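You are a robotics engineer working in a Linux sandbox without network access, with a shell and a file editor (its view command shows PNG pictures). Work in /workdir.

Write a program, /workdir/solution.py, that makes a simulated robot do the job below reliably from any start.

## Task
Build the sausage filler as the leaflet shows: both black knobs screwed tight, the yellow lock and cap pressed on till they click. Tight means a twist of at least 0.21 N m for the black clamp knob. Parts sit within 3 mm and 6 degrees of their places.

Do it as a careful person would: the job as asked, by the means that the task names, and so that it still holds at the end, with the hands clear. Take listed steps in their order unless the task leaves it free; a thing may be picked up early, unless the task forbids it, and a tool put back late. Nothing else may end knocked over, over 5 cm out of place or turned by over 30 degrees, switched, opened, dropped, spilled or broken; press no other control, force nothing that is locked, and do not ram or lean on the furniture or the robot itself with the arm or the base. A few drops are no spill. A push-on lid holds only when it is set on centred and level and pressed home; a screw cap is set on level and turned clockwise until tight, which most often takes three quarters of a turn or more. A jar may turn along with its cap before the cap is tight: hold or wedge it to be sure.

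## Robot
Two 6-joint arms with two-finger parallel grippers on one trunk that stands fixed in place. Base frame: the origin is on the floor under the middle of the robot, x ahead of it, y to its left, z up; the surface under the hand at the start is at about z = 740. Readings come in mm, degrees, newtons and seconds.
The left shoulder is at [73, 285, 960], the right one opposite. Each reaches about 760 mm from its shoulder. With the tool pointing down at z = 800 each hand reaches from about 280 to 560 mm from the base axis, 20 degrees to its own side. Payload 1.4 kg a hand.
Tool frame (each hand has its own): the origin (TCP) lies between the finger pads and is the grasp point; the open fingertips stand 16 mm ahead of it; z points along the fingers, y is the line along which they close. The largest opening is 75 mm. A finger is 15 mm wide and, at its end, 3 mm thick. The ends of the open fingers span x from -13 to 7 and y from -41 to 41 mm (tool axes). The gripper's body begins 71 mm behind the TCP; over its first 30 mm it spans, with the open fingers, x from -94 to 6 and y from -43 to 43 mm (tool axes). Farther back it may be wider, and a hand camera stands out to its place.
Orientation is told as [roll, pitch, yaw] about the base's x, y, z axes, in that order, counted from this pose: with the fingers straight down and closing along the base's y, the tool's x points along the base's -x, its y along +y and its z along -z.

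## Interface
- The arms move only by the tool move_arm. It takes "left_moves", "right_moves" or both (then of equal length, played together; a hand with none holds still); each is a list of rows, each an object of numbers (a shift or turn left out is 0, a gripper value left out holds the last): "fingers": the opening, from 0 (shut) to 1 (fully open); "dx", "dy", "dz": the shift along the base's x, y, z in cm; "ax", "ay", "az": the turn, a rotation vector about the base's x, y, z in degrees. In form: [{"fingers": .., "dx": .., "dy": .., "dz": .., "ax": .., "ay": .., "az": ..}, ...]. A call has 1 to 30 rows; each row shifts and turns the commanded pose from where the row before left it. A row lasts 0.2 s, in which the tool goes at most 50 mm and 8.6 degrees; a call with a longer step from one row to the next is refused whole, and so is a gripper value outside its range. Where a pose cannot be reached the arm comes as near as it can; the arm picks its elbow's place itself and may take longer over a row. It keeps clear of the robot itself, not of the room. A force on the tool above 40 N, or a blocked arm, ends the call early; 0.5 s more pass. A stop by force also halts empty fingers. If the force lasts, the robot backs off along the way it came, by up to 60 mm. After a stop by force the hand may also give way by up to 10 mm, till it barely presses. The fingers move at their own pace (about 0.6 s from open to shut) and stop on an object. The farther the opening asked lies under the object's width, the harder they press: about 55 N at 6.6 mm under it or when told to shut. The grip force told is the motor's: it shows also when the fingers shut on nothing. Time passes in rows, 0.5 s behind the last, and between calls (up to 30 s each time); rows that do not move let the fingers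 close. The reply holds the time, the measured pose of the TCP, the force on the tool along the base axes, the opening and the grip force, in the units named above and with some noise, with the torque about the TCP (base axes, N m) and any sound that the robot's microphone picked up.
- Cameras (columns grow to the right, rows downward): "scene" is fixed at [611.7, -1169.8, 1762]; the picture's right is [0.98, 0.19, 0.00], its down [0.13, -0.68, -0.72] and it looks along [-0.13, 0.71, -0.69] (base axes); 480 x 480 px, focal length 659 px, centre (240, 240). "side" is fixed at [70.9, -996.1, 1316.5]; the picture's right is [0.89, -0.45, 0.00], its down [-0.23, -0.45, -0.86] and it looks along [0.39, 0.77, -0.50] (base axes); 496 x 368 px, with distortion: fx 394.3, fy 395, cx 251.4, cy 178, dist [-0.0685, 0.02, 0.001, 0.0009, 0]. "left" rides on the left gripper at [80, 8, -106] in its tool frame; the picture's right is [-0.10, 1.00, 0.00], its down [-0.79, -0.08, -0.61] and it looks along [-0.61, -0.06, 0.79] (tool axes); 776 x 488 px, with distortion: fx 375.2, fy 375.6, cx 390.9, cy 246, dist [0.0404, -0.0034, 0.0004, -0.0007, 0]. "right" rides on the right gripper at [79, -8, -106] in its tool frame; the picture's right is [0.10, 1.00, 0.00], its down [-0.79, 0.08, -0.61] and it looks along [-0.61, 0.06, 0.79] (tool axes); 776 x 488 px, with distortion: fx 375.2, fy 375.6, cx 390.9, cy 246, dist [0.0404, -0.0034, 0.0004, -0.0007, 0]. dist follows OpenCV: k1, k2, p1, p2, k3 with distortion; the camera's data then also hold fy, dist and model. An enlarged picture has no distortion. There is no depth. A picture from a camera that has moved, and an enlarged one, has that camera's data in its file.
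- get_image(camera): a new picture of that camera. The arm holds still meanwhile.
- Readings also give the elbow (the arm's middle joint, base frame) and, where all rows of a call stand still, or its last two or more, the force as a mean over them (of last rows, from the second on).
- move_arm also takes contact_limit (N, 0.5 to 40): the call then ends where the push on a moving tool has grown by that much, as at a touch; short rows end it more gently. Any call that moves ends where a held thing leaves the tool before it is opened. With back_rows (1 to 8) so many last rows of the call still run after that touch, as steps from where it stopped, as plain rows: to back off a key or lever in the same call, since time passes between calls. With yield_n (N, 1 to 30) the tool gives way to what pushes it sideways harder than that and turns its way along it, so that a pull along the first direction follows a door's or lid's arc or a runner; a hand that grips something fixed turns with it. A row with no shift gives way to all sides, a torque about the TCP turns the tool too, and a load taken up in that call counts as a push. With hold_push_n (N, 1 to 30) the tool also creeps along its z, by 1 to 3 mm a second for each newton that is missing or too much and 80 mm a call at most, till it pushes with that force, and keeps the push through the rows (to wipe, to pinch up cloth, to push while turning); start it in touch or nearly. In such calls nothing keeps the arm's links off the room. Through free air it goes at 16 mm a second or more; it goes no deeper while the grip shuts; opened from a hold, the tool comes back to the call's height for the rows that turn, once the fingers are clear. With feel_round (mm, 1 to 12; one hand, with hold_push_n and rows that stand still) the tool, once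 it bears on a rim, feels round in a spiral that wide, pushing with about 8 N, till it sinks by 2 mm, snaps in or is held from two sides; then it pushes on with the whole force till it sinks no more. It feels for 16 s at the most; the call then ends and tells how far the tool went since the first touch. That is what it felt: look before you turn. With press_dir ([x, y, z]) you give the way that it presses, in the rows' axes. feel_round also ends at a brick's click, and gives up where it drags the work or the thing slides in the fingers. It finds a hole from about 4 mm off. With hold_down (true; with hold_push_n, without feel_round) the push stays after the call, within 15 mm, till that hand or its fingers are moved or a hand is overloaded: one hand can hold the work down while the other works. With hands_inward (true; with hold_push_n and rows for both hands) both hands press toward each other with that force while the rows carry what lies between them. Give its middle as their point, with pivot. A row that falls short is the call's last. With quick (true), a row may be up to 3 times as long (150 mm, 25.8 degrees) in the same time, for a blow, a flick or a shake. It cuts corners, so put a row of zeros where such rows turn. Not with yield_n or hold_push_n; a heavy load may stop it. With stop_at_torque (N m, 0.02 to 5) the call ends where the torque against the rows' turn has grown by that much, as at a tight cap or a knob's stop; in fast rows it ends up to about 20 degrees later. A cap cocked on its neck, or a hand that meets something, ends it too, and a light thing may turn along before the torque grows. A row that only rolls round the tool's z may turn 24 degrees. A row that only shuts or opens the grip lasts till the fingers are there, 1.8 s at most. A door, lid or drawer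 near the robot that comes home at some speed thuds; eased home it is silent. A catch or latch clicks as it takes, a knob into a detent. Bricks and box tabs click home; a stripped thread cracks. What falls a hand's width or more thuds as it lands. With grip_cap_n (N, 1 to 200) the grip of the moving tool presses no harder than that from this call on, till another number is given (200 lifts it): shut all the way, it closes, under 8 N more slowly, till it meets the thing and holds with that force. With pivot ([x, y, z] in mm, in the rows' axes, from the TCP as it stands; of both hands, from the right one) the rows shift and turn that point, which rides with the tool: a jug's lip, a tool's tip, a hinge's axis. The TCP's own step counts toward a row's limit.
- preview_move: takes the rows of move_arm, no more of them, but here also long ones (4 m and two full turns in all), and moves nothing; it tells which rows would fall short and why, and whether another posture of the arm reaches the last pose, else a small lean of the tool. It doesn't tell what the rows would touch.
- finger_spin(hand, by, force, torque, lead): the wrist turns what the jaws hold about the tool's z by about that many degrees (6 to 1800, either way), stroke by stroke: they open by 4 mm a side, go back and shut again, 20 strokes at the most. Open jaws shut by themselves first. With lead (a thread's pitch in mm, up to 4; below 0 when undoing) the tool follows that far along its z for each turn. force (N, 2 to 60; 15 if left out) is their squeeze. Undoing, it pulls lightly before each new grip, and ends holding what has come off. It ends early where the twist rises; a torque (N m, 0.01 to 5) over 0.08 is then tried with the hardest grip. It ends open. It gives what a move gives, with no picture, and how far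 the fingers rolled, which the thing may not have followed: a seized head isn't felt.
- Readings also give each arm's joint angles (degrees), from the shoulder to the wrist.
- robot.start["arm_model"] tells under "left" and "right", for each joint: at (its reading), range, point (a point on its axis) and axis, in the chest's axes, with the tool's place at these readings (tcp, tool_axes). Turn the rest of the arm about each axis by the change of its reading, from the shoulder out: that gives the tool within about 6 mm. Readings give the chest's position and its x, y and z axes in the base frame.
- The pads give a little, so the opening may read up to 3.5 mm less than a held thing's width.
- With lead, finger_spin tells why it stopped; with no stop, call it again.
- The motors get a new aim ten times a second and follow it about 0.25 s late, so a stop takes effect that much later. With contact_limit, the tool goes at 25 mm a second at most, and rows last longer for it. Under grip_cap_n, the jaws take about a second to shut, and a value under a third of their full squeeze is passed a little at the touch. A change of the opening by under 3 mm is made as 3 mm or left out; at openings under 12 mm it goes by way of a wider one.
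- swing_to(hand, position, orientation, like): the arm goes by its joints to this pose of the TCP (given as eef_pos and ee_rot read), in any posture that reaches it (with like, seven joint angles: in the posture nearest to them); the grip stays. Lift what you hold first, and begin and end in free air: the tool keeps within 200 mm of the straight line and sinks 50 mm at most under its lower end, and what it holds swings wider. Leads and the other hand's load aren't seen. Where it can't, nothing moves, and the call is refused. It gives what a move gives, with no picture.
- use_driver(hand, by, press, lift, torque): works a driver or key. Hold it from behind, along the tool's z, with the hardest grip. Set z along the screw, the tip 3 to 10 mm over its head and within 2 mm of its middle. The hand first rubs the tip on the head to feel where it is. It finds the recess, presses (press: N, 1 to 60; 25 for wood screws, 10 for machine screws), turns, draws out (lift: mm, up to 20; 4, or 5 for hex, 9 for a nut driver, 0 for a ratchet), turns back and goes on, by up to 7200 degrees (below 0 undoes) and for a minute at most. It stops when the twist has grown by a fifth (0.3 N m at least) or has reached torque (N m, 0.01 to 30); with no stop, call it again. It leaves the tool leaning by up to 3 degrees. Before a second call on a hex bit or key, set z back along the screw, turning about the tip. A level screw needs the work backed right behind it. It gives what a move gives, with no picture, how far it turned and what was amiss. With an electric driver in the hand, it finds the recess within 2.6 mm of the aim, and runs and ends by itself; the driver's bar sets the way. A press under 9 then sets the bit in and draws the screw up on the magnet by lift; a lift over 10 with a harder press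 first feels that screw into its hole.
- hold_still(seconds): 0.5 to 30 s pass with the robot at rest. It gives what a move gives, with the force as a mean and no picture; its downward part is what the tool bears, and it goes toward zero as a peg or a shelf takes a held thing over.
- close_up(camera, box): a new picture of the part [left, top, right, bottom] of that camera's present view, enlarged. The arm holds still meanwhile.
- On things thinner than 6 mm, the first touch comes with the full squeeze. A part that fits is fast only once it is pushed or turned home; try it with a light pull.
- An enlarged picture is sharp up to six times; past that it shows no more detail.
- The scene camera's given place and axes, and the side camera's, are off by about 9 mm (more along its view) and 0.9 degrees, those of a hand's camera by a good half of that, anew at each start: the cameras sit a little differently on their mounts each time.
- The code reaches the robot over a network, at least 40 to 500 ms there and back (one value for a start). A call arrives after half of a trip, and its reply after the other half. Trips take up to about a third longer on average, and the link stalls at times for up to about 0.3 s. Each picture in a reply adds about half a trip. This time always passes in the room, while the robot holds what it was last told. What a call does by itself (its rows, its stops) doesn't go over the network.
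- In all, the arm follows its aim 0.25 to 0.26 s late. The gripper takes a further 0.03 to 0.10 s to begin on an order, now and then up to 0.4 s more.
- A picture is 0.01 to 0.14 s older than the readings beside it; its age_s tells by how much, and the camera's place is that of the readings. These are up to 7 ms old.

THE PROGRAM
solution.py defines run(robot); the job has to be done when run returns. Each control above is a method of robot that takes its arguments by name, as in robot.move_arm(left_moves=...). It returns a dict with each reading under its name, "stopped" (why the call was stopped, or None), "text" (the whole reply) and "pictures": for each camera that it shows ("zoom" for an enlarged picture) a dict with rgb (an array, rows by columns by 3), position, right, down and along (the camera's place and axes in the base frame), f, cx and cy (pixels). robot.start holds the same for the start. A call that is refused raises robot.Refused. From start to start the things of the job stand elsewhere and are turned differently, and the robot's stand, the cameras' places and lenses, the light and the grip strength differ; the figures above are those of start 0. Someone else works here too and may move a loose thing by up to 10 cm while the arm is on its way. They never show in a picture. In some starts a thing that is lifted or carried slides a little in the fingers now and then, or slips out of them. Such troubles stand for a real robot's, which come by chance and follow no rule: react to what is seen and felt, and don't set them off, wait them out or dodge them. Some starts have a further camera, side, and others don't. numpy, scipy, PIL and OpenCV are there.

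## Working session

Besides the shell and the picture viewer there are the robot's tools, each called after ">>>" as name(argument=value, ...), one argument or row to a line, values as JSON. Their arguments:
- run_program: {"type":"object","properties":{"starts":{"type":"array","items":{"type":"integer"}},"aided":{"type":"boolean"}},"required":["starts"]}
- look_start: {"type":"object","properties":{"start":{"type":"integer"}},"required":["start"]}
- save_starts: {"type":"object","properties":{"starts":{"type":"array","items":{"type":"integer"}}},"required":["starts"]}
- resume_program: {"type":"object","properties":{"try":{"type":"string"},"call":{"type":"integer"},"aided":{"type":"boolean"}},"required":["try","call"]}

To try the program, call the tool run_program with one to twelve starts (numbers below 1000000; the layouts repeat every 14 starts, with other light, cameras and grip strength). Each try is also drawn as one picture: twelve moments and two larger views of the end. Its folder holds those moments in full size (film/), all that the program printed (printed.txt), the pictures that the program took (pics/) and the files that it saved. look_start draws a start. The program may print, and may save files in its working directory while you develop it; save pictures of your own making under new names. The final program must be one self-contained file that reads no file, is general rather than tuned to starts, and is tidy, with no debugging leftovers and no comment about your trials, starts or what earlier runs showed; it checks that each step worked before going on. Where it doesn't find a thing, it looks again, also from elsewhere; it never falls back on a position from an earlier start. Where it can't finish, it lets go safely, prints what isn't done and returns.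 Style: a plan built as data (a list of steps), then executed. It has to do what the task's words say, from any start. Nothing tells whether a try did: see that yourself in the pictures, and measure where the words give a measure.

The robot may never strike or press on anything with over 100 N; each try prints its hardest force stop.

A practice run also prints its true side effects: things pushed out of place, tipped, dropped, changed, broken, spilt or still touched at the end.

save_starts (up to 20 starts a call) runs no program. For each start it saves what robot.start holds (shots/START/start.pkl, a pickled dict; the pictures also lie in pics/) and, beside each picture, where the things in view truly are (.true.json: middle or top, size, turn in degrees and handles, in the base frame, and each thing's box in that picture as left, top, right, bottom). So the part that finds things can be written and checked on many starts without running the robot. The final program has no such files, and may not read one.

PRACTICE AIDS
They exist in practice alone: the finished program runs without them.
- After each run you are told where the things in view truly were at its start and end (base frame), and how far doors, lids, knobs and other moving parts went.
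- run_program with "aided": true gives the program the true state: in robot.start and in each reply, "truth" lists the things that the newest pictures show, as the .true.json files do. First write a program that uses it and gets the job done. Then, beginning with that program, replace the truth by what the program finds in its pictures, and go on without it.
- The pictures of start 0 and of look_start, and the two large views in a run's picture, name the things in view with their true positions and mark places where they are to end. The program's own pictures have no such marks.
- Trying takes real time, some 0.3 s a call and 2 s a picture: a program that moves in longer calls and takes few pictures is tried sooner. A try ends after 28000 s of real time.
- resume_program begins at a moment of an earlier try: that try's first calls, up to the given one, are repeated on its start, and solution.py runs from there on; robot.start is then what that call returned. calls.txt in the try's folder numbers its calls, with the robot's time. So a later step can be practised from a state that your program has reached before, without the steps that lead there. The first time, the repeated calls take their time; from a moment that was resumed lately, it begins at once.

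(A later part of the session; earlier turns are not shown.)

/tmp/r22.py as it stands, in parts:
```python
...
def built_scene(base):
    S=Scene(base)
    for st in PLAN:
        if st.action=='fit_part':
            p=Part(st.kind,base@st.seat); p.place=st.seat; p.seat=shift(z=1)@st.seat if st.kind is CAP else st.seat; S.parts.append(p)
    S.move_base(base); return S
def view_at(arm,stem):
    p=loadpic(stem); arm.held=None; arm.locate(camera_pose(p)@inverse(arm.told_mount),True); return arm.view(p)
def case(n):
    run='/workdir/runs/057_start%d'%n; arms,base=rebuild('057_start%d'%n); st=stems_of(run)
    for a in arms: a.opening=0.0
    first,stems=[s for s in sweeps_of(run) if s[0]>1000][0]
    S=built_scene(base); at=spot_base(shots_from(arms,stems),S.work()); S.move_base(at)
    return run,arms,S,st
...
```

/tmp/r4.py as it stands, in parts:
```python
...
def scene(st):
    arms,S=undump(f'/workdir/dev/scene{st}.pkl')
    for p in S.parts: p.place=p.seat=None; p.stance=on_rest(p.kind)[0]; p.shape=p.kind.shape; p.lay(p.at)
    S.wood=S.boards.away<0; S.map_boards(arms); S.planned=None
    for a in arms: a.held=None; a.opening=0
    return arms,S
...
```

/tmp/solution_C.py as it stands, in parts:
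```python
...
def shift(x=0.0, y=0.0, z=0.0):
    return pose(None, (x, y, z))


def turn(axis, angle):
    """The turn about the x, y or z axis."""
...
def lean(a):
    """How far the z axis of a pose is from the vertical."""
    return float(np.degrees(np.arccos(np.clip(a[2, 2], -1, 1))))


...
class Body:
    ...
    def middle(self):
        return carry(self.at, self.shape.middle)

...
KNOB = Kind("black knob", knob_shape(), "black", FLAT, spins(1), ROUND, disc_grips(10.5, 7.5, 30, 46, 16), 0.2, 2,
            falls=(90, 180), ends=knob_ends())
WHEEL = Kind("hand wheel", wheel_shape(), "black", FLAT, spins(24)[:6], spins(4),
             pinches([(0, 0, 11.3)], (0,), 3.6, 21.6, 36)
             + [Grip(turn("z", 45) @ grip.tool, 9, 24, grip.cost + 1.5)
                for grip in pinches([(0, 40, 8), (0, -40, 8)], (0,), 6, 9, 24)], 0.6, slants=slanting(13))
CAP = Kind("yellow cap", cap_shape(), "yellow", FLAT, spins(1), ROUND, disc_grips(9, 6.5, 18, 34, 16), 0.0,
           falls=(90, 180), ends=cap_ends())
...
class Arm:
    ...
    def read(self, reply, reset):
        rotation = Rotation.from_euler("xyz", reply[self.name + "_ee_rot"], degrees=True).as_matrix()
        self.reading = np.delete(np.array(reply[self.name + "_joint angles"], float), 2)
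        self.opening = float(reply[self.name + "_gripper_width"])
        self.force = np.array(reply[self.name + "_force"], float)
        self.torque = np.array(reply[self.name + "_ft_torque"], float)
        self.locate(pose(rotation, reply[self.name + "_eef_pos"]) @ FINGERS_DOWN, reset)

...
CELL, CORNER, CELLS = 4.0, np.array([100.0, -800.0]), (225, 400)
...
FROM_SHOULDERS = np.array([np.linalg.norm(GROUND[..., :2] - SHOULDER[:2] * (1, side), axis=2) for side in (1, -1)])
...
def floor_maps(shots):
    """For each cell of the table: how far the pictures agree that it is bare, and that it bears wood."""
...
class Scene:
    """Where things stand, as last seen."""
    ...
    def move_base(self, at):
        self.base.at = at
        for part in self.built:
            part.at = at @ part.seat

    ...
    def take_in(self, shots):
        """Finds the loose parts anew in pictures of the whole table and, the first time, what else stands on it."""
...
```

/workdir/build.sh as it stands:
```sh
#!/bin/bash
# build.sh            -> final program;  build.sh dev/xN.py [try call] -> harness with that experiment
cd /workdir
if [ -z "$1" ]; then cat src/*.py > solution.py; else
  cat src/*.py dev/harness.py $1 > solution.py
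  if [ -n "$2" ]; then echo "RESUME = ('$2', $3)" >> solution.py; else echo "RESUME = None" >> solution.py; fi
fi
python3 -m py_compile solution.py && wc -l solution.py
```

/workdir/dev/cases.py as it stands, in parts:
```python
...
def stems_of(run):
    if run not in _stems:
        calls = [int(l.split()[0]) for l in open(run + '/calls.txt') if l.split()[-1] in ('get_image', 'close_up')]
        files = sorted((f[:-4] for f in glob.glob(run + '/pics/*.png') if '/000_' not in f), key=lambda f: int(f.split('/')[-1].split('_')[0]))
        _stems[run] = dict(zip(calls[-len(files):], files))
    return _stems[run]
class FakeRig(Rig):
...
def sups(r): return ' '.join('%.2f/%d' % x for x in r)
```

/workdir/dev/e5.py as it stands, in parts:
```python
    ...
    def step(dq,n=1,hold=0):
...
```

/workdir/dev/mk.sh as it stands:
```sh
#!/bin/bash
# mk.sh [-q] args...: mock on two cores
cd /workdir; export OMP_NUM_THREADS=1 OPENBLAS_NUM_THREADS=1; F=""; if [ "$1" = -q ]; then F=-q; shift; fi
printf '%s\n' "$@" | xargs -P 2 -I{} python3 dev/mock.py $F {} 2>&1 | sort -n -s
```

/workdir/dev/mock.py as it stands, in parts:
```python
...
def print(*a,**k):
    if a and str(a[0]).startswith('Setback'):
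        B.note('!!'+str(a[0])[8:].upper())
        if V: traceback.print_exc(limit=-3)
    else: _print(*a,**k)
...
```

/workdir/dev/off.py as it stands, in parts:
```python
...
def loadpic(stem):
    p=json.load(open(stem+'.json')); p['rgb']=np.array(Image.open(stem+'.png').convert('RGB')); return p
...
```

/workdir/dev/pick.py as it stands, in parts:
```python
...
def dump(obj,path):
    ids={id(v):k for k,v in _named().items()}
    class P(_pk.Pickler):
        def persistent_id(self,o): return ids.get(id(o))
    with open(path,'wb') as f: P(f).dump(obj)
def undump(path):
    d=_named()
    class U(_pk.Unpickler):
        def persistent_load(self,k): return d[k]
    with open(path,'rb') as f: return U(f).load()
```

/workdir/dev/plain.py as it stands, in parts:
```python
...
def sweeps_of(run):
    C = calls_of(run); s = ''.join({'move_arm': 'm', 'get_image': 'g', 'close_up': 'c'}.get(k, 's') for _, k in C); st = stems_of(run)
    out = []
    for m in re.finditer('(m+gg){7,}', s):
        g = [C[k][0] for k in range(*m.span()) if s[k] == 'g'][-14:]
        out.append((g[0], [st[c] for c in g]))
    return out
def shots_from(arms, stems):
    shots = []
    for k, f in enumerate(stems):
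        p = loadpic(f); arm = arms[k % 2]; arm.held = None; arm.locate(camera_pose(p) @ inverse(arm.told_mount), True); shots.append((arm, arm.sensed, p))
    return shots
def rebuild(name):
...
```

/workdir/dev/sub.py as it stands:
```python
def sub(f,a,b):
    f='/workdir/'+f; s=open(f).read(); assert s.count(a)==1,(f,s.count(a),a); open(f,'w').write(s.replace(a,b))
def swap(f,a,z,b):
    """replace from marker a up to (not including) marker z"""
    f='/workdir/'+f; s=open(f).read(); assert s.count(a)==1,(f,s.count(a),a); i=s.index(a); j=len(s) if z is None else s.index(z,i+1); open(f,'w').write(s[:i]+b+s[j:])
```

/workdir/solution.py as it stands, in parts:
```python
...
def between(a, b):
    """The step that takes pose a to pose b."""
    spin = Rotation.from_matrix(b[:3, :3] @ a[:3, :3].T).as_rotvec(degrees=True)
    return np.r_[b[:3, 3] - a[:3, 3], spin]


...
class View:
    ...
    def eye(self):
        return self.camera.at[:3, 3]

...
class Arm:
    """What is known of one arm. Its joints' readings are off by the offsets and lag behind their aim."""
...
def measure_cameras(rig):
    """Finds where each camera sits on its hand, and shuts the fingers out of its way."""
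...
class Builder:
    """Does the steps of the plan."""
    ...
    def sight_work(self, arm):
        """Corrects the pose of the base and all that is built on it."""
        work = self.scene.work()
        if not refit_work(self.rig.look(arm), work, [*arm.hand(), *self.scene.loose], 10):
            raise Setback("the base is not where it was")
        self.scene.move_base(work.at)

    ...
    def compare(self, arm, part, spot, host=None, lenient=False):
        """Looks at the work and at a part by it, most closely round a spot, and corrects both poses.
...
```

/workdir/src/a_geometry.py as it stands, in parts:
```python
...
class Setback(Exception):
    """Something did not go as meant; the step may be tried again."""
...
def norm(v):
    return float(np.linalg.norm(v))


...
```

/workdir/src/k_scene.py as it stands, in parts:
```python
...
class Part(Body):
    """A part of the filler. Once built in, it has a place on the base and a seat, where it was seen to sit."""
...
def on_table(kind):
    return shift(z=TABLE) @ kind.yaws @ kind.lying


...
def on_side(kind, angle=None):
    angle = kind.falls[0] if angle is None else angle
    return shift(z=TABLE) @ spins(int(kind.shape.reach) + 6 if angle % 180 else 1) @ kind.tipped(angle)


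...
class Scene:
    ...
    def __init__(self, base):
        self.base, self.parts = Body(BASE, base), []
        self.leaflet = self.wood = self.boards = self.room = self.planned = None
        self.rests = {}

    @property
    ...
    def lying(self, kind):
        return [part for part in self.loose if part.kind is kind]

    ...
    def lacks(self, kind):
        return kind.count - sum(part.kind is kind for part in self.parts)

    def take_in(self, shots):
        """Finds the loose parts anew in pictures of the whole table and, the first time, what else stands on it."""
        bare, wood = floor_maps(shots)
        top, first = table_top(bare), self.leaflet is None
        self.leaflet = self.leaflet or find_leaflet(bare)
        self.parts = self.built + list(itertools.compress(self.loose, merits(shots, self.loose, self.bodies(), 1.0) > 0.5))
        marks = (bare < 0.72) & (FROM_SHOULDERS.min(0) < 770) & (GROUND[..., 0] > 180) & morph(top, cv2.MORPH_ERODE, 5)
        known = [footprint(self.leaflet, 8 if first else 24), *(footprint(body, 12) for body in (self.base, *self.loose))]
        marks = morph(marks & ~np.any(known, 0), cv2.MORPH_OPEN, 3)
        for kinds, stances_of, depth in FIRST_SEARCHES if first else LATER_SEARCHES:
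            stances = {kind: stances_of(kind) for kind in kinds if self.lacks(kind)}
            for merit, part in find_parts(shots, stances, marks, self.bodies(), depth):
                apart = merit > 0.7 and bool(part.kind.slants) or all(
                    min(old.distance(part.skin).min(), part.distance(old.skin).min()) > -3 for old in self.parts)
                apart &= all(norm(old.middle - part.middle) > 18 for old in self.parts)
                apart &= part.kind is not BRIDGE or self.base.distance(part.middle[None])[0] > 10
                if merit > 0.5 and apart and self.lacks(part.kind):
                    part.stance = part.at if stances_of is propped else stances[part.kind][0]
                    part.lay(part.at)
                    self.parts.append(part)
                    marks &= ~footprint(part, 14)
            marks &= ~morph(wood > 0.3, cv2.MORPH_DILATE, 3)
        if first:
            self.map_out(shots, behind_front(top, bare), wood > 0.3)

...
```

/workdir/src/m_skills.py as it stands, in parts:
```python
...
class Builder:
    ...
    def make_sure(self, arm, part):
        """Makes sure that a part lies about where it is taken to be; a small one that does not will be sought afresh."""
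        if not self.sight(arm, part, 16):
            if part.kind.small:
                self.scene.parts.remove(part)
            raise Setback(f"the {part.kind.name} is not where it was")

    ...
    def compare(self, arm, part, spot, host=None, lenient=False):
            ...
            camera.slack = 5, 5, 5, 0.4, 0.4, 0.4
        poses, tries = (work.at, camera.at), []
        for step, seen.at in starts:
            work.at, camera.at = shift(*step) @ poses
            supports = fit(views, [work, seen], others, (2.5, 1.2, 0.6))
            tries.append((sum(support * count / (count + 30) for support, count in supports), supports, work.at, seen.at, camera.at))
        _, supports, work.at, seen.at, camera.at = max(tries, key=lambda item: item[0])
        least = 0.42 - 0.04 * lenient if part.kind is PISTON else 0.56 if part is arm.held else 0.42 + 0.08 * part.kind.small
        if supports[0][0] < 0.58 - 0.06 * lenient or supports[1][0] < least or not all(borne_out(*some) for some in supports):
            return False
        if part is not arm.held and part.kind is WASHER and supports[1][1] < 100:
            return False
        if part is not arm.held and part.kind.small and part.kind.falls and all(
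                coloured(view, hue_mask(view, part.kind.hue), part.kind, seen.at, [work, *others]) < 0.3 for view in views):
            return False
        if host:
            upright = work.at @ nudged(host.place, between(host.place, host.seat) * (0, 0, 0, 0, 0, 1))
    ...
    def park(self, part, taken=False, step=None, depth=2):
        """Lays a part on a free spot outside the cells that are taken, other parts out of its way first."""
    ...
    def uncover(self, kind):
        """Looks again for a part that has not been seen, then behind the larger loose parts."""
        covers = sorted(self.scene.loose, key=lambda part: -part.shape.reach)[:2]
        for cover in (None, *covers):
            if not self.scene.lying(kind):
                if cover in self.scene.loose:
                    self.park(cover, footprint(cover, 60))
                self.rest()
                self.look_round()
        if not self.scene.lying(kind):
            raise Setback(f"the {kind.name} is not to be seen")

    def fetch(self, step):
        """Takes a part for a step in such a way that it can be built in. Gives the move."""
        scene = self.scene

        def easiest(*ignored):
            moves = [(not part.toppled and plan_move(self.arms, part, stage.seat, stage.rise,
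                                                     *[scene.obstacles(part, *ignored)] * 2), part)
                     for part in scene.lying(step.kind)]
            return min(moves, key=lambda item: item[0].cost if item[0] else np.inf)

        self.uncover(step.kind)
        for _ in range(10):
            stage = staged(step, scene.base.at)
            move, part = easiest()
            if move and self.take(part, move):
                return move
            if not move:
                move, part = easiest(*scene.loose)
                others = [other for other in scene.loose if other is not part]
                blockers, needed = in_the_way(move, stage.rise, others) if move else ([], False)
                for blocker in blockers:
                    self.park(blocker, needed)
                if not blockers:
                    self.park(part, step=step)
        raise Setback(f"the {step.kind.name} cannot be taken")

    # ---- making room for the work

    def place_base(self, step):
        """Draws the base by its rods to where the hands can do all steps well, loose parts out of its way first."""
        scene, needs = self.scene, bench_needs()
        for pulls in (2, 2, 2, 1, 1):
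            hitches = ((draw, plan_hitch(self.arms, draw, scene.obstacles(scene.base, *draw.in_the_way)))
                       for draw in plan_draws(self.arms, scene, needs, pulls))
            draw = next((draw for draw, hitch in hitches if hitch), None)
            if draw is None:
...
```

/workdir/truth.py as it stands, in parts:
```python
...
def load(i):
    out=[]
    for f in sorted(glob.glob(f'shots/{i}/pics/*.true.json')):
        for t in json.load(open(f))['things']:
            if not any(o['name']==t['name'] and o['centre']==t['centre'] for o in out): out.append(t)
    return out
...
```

View /tmp/m.png

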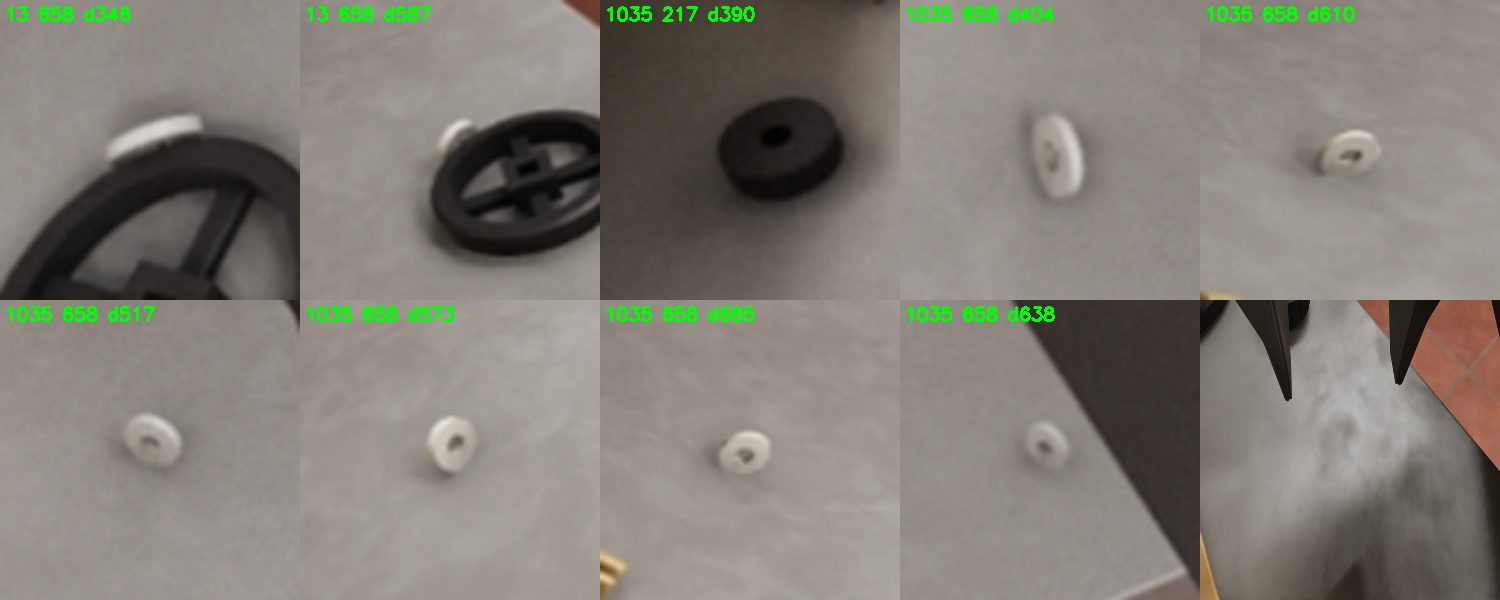

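```bash
cd /workdir; export OMP_NUM_THREADS=1 OPENBLAS_NUM_THREADS=1; cat > /tmp/r31.py <<'E'
exec(open('/tmp/r22.py').read().split("if __name__")[0])
run='/workdir/runs/057_start103'; arms,base=rebuild('057_start103'); st=stems_of(run)
for a in arms: a.opening=0.
SW=dict(sweeps_of(run))
if os.path.exists('/tmp/S103.pkl'): S=undump('/tmp/S103.pkl')
else:
    S=Scene(base); S.take_in(shots_from(arms,SW[13])); dump(S,'/tmp/S103.pkl')
for p in S.parts: p.shape=p.kind.shape
print([(p.kind.name,p.middle.round().tolist()) for p in S.parts])
B=built_scene(base); S.parts=B.parts[:7]+[p for p in S.parts if p.kind in (KNOB,CAP)]; S.move_base(shift(453.3,277.6,740)@turn('z',-30.9))
shots=shots_from(arms,SW[1035]); bare,wood=floor_maps(shots)
i=np.rint((np.array([658,-294])-CORNER)/CELL).astype(int); np.set_printoptions(precision=2); print(bare[i[1]-6:i[1]+7,i[0]-4:i[0]+10]); print(FROM_SHOULDERS.min(0)[i[1],i[0]])
_fp=find_parts
def find_parts(shots,stances,marks,others,depth):
    r=_fp(shots,stances,marks,others,depth); print([k.name for k in stances],'marks near',marks[i[1]-6:i[1]+7,i[0]-4:i[0]+10].sum(),[(round(m,2),p.kind.name,p.middle.round().tolist(),round(lean(p.at))) for m,p in r[:5]]); return r
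S.take_in(shots); print([(p.kind.name,p.middle.round().tolist(),round(lean(p.at))) for p in S.loose])
E
python3 /tmp/r31.py; cat /tmp/mock.log
```

```text
[('barrel', [454.0, 382.0, 795.0]), ('red bridge', [603.0, -40.0, 761.0]), ('black knob', [228.0, 73.0, 748.0]), ('blue ring', [243.0, 319.0, 756.0]), ('yellow cap', [703.0, 69.0, 748.0]), ('black knob', [470.0, 88.0, 748.0]), ('hand wheel', [612.0, -274.0, 747.0]), ('yellow lock', [347.0, -66.0, 746.0]), ('piston', [274.0, 474.0, 829.0]), ('nozzle', [392.0, 19.0, 753.0]), ('washer', [465.0, -86.0, 742.0])]
[[0.95 1.   0.99 0.98 0.78 0.78 0.71 0.71 0.7  0.7  0.84 0.92 0.92 0.95]
 [1.   0.97 1.   0.79 0.71 0.71 0.7  0.7  0.7  0.7  0.92 0.92 0.92 0.96]
 [1.   0.94 0.91 0.72 0.7  0.7  0.7  0.7  0.7  0.7  0.92 0.92 0.94 1.  ]
 [1.   1.   0.76 0.7  0.1  0.   0.   0.44 0.44 0.57 0.92 0.92 1.   1.  ]
 [1.   0.78 0.36 0.23 0.   0.   0.   0.   0.3  0.66 0.66 0.75 1.   1.  ]
 [1.   0.71 0.51 0.29 0.06 0.   0.   0.   0.15 0.66 0.66 0.74 0.9  1.  ]
 [1.   0.98 0.55 0.37 0.11 0.   0.   0.   0.23 0.23 0.74 0.74 0.74 1.  ]
 [1.   1.   0.72 0.37 0.11 0.02 0.   0.   0.11 0.27 0.74 0.74 0.74 1.  ]
 [1.   1.   0.94 0.58 0.21 0.01 0.   0.02 0.07 0.26 0.67 0.74 0.83 1.  ]
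 [1.   0.91 0.74 0.61 0.   0.   0.   0.03 0.2  0.66 0.69 0.85 1.   1.  ]
 [1.   0.92 0.85 0.72 0.61 0.1  0.32 0.79 0.81 0.89 0.89 0.89 0.89 0.92]
 [1.   0.86 0.85 0.85 0.85 0.85 0.99 0.99 0.97 0.9  0.95 0.92 0.93 0.95]
 [0.99 0.9  0.85 0.85 0.92 1.   1.   1.   1.   1.   1.   1.   1.   1.  ]]
600.0133331851885
['hand wheel', 'yellow cap'] marks near 74 [(np.float64(0.74), 'hand wheel', [369.0, -6.0, 747.0], 1), (np.float64(0.62), 'yellow cap', [391.0, 431.0, 748.0], 0), (np.float64(0.32), 'yellow cap', [382.0, 422.0, 748.0], 0)]
['washer'] marks near 74 [(np.float64(0.42), 'washer', [669.0, -296.0, 742.0], 0), (np.float64(0.41), 'washer', [663.0, -296.0, 742.0], 0), (np.float64(0.26), 'washer', [531.0, 327.0, 742.0], 0)]
['washer'] marks near 74 [(np.float64(0.42), 'washer', [669.0, -296.0, 742.0], 0), (np.float64(0.29), 'washer', [659.0, -297.0, 742.0], 0), (np.float64(0.26), 'washer', [531.0, 327.0, 742.0], 0), (np.float64(0.19), 'washer', [659.0, -303.0, 742.0], 0), (np.float64(0.11), 'washer', [578.0, 681.0, 742.0], 0)]
['washer'] marks near 74 [(np.float64(0.74), 'washer', [659.0, -298.0, 752.0], 90), (np.float64(0.64), 'washer', [541.0, 326.0, 752.0], 90), (np.float64(0.47), 'washer', [660.0, -290.0, 752.0], 90), (np.float64(0.39), 'washer', [651.0, -290.0, 752.0], 90), (np.float64(0.35), 'washer', [660.0, -284.0, 752.0], 90)]
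[] marks near 22 []
[] marks near 22 []
[('black knob', [228.0, 73.0, 748.0], 0), ('black knob', [470.0, 88.0, 748.0], 0), ('hand wheel', [369.0, -6.0, 747.0], 0), ('yellow cap', [391.0, 431.0, 748.0], 0), ('washer', [659.0, -298.0, 752.0], 90)]
```

```bash
cd /workdir; export OMP_NUM_THREADS=1 OPENBLAS_NUM_THREADS=1; cat > /tmp/r32.py <<'E'
exec(open('/tmp/r22.py').read().split("if __name__")[0])
run='/workdir/runs/057_start103'; arms,base=rebuild('057_start103'); st=stems_of(run)
for a in arms: a.opening=0.
SW=dict(sweeps_of(run))
_fp=find_parts
def find_parts(shots,stances,marks,others,depth):
    r=_fp(shots,stances,marks,others,depth)
    if r: print('   ',[(round(float(m),2),p.kind.name,p.middle.round().tolist(),round(lean(p.at))) for m,p in r[:3]])
    return r
for key in (794,854):
    S=undump('/tmp/S103.pkl')
    for p in S.parts: p.shape=p.kind.shape
    B=built_scene(base); S.parts=B.parts[:7]+[p for p in S.parts if p.kind in (KNOB,CAP,WHEEL)]; S.move_base(shift(453.3,277.6,740)@turn('z',-30.9))
    S.take_in(shots_from(arms,SW[key])); print(key,[(p.kind.name,p.middle.round().tolist(),round(lean(p.at))) for p in S.loose],flush=True)
E
timeout 100 python3 /tmp/r32.py; cat /tmp/mock.log
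```

```text
    [(0.6, 'yellow cap', [391.0, 431.0, 748.0], 0), (0.34, 'yellow cap', [382.0, 421.0, 748.0], 0)]
    [(0.22, 'washer', [531.0, 326.0, 742.0], 0)]
    [(0.22, 'washer', [531.0, 326.0, 742.0], 0), (0.09, 'washer', [577.0, 677.0, 742.0], 0)]
    [(0.58, 'washer', [544.0, 340.0, 752.0], 90), (0.58, 'washer', [540.0, 323.0, 752.0], 90), (0.46, 'washer', [812.0, 426.0, 752.0], 90)]
794 [('black knob', [228.0, 73.0, 748.0], 0), ('black knob', [470.0, 88.0, 748.0], 0), ('hand wheel', [612.0, -274.0, 747.0], 0), ('yellow cap', [391.0, 431.0, 748.0], 0), ('washer', [544.0, 340.0, 752.0], 90)]
    [(0.52, 'yellow cap', [390.0, 432.0, 748.0], 0), (0.4, 'yellow cap', [385.0, 423.0, 748.0], 0)]
    [(0.14, 'washer', [411.0, 188.0, 742.0], 0), (0.12, 'washer', [532.0, 322.0, 742.0], 0)]
    [(0.36, 'washer', [391.0, 169.0, 752.0], 90), (0.28, 'washer', [581.0, 355.0, 752.0], 90), (0.27, 'washer', [584.0, -143.0, 752.0], 91)]
854 [('black knob', [228.0, 73.0, 748.0], 0), ('black knob', [470.0, 88.0, 748.0], 0), ('hand wheel', [612.0, -274.0, 747.0], 0), ('yellow cap', [390.0, 432.0, 748.0], 0)]
```

```bash
cd /workdir; export OMP_NUM_THREADS=1 OPENBLAS_NUM_THREADS=1; cat > /tmp/e4.py <<'E'
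exec(open('/workdir/dev/sub.py').read())
sub('src/k_scene.py','''        self.rests = {}
''','''        self.rests, self.doubts = {}, []
''')
sub('src/k_scene.py','''    def take_in(self, shots):
''','''    def dismiss(self, part):
        """Drops a part that is to be sought afresh. Where it seemed to lie toppled, that will take more proof."""
        self.parts.remove(part)
        self.doubts += [part.middle] * part.toppled

    def take_in(self, shots):
''')
sub('src/k_scene.py','''                if merit > 0.5 and apart and self.lacks(part.kind):
''','''                doubted = part.toppled and any(norm(spot - part.middle) < 40 for spot in self.doubts)
                if merit > 0.5 + 0.2 * doubted and apart and self.lacks(part.kind):
''')
sub('src/m_skills.py','''                self.scene.parts.remove(part)
''','''                self.scene.dismiss(part)
''')
sub('src/m_skills.py','''        if not self.scene.lying(kind):
            raise Setback(f"the {kind.name} is not to be seen")
''','''        if not self.scene.lying(kind):
            self.scene.doubts = []
            raise Setback(f"the {kind.name} is not to be seen")
''')
sub('src/m_skills.py','''                if not blockers:
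                    self.park(part, step=step)
        raise Setback(f"the {step.kind.name} cannot be taken")
''','''                if not blockers:
                    self.shift_for(step, part)
        raise Setback(f"the {step.kind.name} cannot be taken")

    def shift_for(self, step, part):
        """Lays a part where it can be taken for its step; a small, toppled one that cannot be moved is sought afresh."""
        try:
            self.park(part, step=step)
        except Stuck:
            if part.toppled and part.kind.small:
                self.scene.dismiss(part)
            raise
''')
E
python3 /tmp/e4.py; grep -n "def toppled" -A2 src/k_scene.py; grep -n "def lean" -A3 src/a_geometry.py; ./build.sh; python3 - <<'E'
import importlib.util, numpy as np
sp=importlib.util.spec_from_file_location('s','/workdir/solution.py'); s=importlib.util.module_from_spec(sp); sp.loader.exec_module(s)
S=s.Scene(np.eye(4))
for at in (s.on_side(s.WASHER)[0], s.on_table(s.WASHER)[0], s.on_table(s.LOCK)[0]):
    p=s.Part(s.WASHER if at[2,3]!=s.on_table(s.LOCK)[0][2,3] else s.LOCK,at); S.parts.append(p); print(p.kind.name, repr(p.toppled)); S.dismiss(p); print(S.parts,S.doubts)
E
cat /tmp/mock.log
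```

```text
78:    def toppled(self):
79-        return bool(self.kind.falls) and lean(self.at) > 37
80-
95:def lean(a):
96-    """How far the z axis of a pose is from the vertical."""
97-    return float(np.degrees(np.arccos(np.clip(a[2, 2], -1, 1))))
98-
3177 solution.py
washer True
[] [array([-1.11022302e-15,  0.00000000e+00,  7.51900000e+02])]
washer False
[] [array([-1.11022302e-15,  0.00000000e+00,  7.51900000e+02])]
yellow lock False
[] [array([-1.11022302e-15,  0.00000000e+00,  7.51900000e+02])]
3 OK cpu 41 sim 756: @(443,-161|-82), 1 parks
4 OK cpu 57 sim 908: @(476,44|-22), @(416,109|1), 5 parks
5 OK cpu 44 sim 889: @(585,196|-119), @(435,314|-56), @(448,381|-31), 3 parks
7 OK cpu 53 sim 920: @(480,-118|175), @(435,-179|146), @(438,-160|138), 4 parks
9 OK cpu 44 sim 926: @(632,-69|-66), @(425,-122|0), 6 parks
13 OK cpu 40 sim 793: @(426,-57|43), 3 parks
```

```bash
cd /workdir; export OMP_NUM_THREADS=1 OPENBLAS_NUM_THREADS=1; cat > /tmp/r33.py <<'E'
exec(open('/tmp/r22.py').read().split("if __name__")[0])
n=int(sys.argv[1]); run,arms,S,st=case(n)
c={95:1027,102:1060}[n]; own=arms['right' in st[c]]; other=arms[own is arms[0]]; own.opening=30.
stems=[st[c+k] for k in range(4)]; view_at(own,stems[0]); view_at(other,stems[2])
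cap=S.parts[-1]; cap.seat=None
b=Builder.__new__(Builder); b.arms,b.scene,b.watcher=arms,S,other; b.rig=FakeRig(arms,stems); b.troubled=False
SS=[]; _b=borne_out; borne_out=lambda *s:(SS.append(s),_b(*s))[1]
print(n,'inspect cap',b.compare(own,cap,np.array([0,0,242.])),sups(SS[-2:]))
cap.seat=shift(z=1)@cap.place
for c in {95:(1036,1067,1098,1129),102:(1069,1100,1133,1164)}[n]:
    own.opening=0.; view_at(own,st[c]); b.rig=FakeRig(arms,[st[c]]); b.sight_work(own); print(c,'sight_work ok',S.base.at[:3,3],sups(LAST['refits'][-1:]))
if n==95:
    start=pickle.load(open('/workdir/shots/100/start.pkl','rb')); s100=stems_of('/workdir/runs/057_start100'); early=[s100[c] for c in sorted(s100) if c<13]
    class R:
        arms=[Arm(k,start) for k in ('left','right')]; k=0
        def swing(s,g): print('swing',[np.round(q).tolist() for q in g.values()])
        def picture(s,arm): s.k+=1; return loadpic(early[s.k-1])
        def fingers(s,arm,g): print('fingers',arm.name,g,between(arm.told_mount,arm.mount))
    measure_cameras(R())
    _fm=fit_mount; cnt=[0]
    def fit_mount(arm,pics): cnt[0]+=1; print('  fit',arm.name,len(pics)); return arm.name=='left' or cnt[0]>3
    class R2(R):
        def picture(s,arm): return None
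    measure_cameras(R2())
E
python3 /tmp/r33.py 95 > /tmp/a.log 2>&1 & python3 /tmp/r33.py 102; wait; cat /tmp/a.log; awk 'length>132' solution.py | wc -l; grep -n "open(\|truth\|pickle" solution.py
```

```text
102 inspect cap True 0.68/2039 0.96/264
1069 sight_work ok [435.7 103.6 741.2] 0.58/677
1100 sight_work ok [435.3 103.  741.5] 0.57/655
1133 sight_work ok [435.  103.7 741.5] 0.56/655
1164 sight_work ok [435.3 103.2 741.3] 0.57/659
95 inspect cap True 0.61/2618 0.92/262
1036 sight_work ok [ 439.5 -227.1  739.2] 0.56/775
1067 sight_work ok [ 439.6 -225.5  739.1] 0.57/745
1098 sight_work ok [ 439.7 -226.8  739.4] 0.56/738
1129 sight_work ok [ 439.7 -225.8  739.4] 0.56/735
swing [[-0.0, 3.0, 100.0, 80.0, 90.0, 0.0], [0.0, 3.0, 100.0, 80.0, 90.0, -0.0]]
swing [[-10.0, 14.0, 86.0, 78.0, 90.0, -0.0], [10.0, 14.0, 86.0, 78.0, 90.0, 0.0]]
swing [[-28.0, -4.0, 106.0, 78.0, 90.0, -38.0], [28.0, -4.0, 106.0, 78.0, 90.0, 38.0]]
fingers left 0 [ 0.3 -1.5  4.2 -0.4 -0.2  0.3]
fingers right 0 [ 1.5 -8.1  4.3 -0.1 -0.4  0. ]
swing [[-0.0, 3.0, 100.0, 80.0, 90.0, 0.0], [0.0, 3.0, 100.0, 80.0, 90.0, -0.0]]
swing [[-10.0, 14.0, 86.0, 78.0, 90.0, -0.0], [10.0, 14.0, 86.0, 78.0, 90.0, 0.0]]
swing [[-28.0, -4.0, 106.0, 78.0, 90.0, -38.0], [28.0, -4.0, 106.0, 78.0, 90.0, 38.0]]
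  fit left 3
  fit right 3
swing [[-39.0, 31.0, 63.0, 80.0, 89.0, 41.0], [39.0, 31.0, 63.0, 80.0, 91.0, -41.0]]
swing [[-14.0, 36.0, 54.0, 78.0, 89.0, 41.0], [14.0, 36.0, 54.0, 78.0, 91.0, -41.0]]
swing [[-0.0, 19.0, 79.0, 78.0, 90.0, 0.0], [0.0, 19.0, 79.0, 78.0, 90.0, -0.0]]
  fit right 3
swing [[14.0, 36.0, 54.0, 78.0, 91.0, -41.0], [-14.0, 36.0, 54.0, 78.0, 89.0, 41.0]]
swing [[39.0, 31.0, 63.0, 80.0, 91.0, -41.0], [-39.0, 31.0, 63.0, 80.0, 89.0, 41.0]]
swing [[28.0, -4.0, 106.0, 78.0, 90.0, 38.0], [-28.0, -4.0, 106.0, 78.0, 90.0, -38.0]]
  fit right 3
fingers left 0 [ 0.3 -1.5  4.2 -0.4 -0.2  0.3]
fingers right 0 [ 1.5 -8.1  4.3 -0.1 -0.4  0. ]
4
```

```bash
cd /workdir; export OMP_NUM_THREADS=1 OPENBLAS_NUM_THREADS=1; cat > /tmp/e5.py <<'E'
exec(open('/workdir/dev/sub.py').read())
sub('src/m_skills.py','supports[0][0] < 0.58 - 0.06 * lenient','supports[0][0] < 0.58 - 0.09 * lenient')
E
python3 /tmp/e5.py; ./build.sh; awk 'length>132 {print FNR": "length": "$0}' solution.py; python3 -c "
import ast,builtins,symtable
src=open('solution.py').read(); t=symtable.symtable(src,'s','exec'); top={s.get_name() for s in t.get_symbols() if s.is_assigned() or s.is_imported() or s.is_namespace()}
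def walk(t):
    for s in t.get_symbols():
        if s.is_global() and s.is_referenced() and s.get_name() not in top and not hasattr(builtins,s.get_name()): print('undefined',t.get_name(),s.get_name())
    for c in t.get_children(): walk(c)
walk(t); import solution; print('ok')"; ./dev/mk.sh -q 8 11; cp solution.py /tmp/solution_D.py; cp -r src /tmp/src_bak17; md5sum solution.py
```

```text
3177 solution.py
358: 139:     return Shape([Tube(44.7, 1, 3.2, 28.1), Tube(43.9, 0, 3.9, 28.1)], [circle(44.85, 3.3), circle(45, 1), circle(28, 4), circle(28, 0.1)])
2658: 133:             tries.append((sum(support * count / (count + 30) for support, count in supports), supports, work.at, seen.at, camera.at))
2879: 133:             tools = [self.tool_for(arm, shift(side * x, y) @ seat @ turn("z", side * roll), entry + z) for x, y, z, roll, _ in SIDLE]
2894: 134:         path = arm.reach(np.array([shift(*1.5 * way) @ self.tool_for(arm, seat @ turn("z", twist * way[0]), height) for way in ways]))
ok
8 OK cpu 48 sim 858: @(377,-54|55), 4 parks
11 OK cpu 41 sim 835: @(447,-240|-96), 3 parks
26725b2fde947a9caf39df60a2ad7370  solution.py
```

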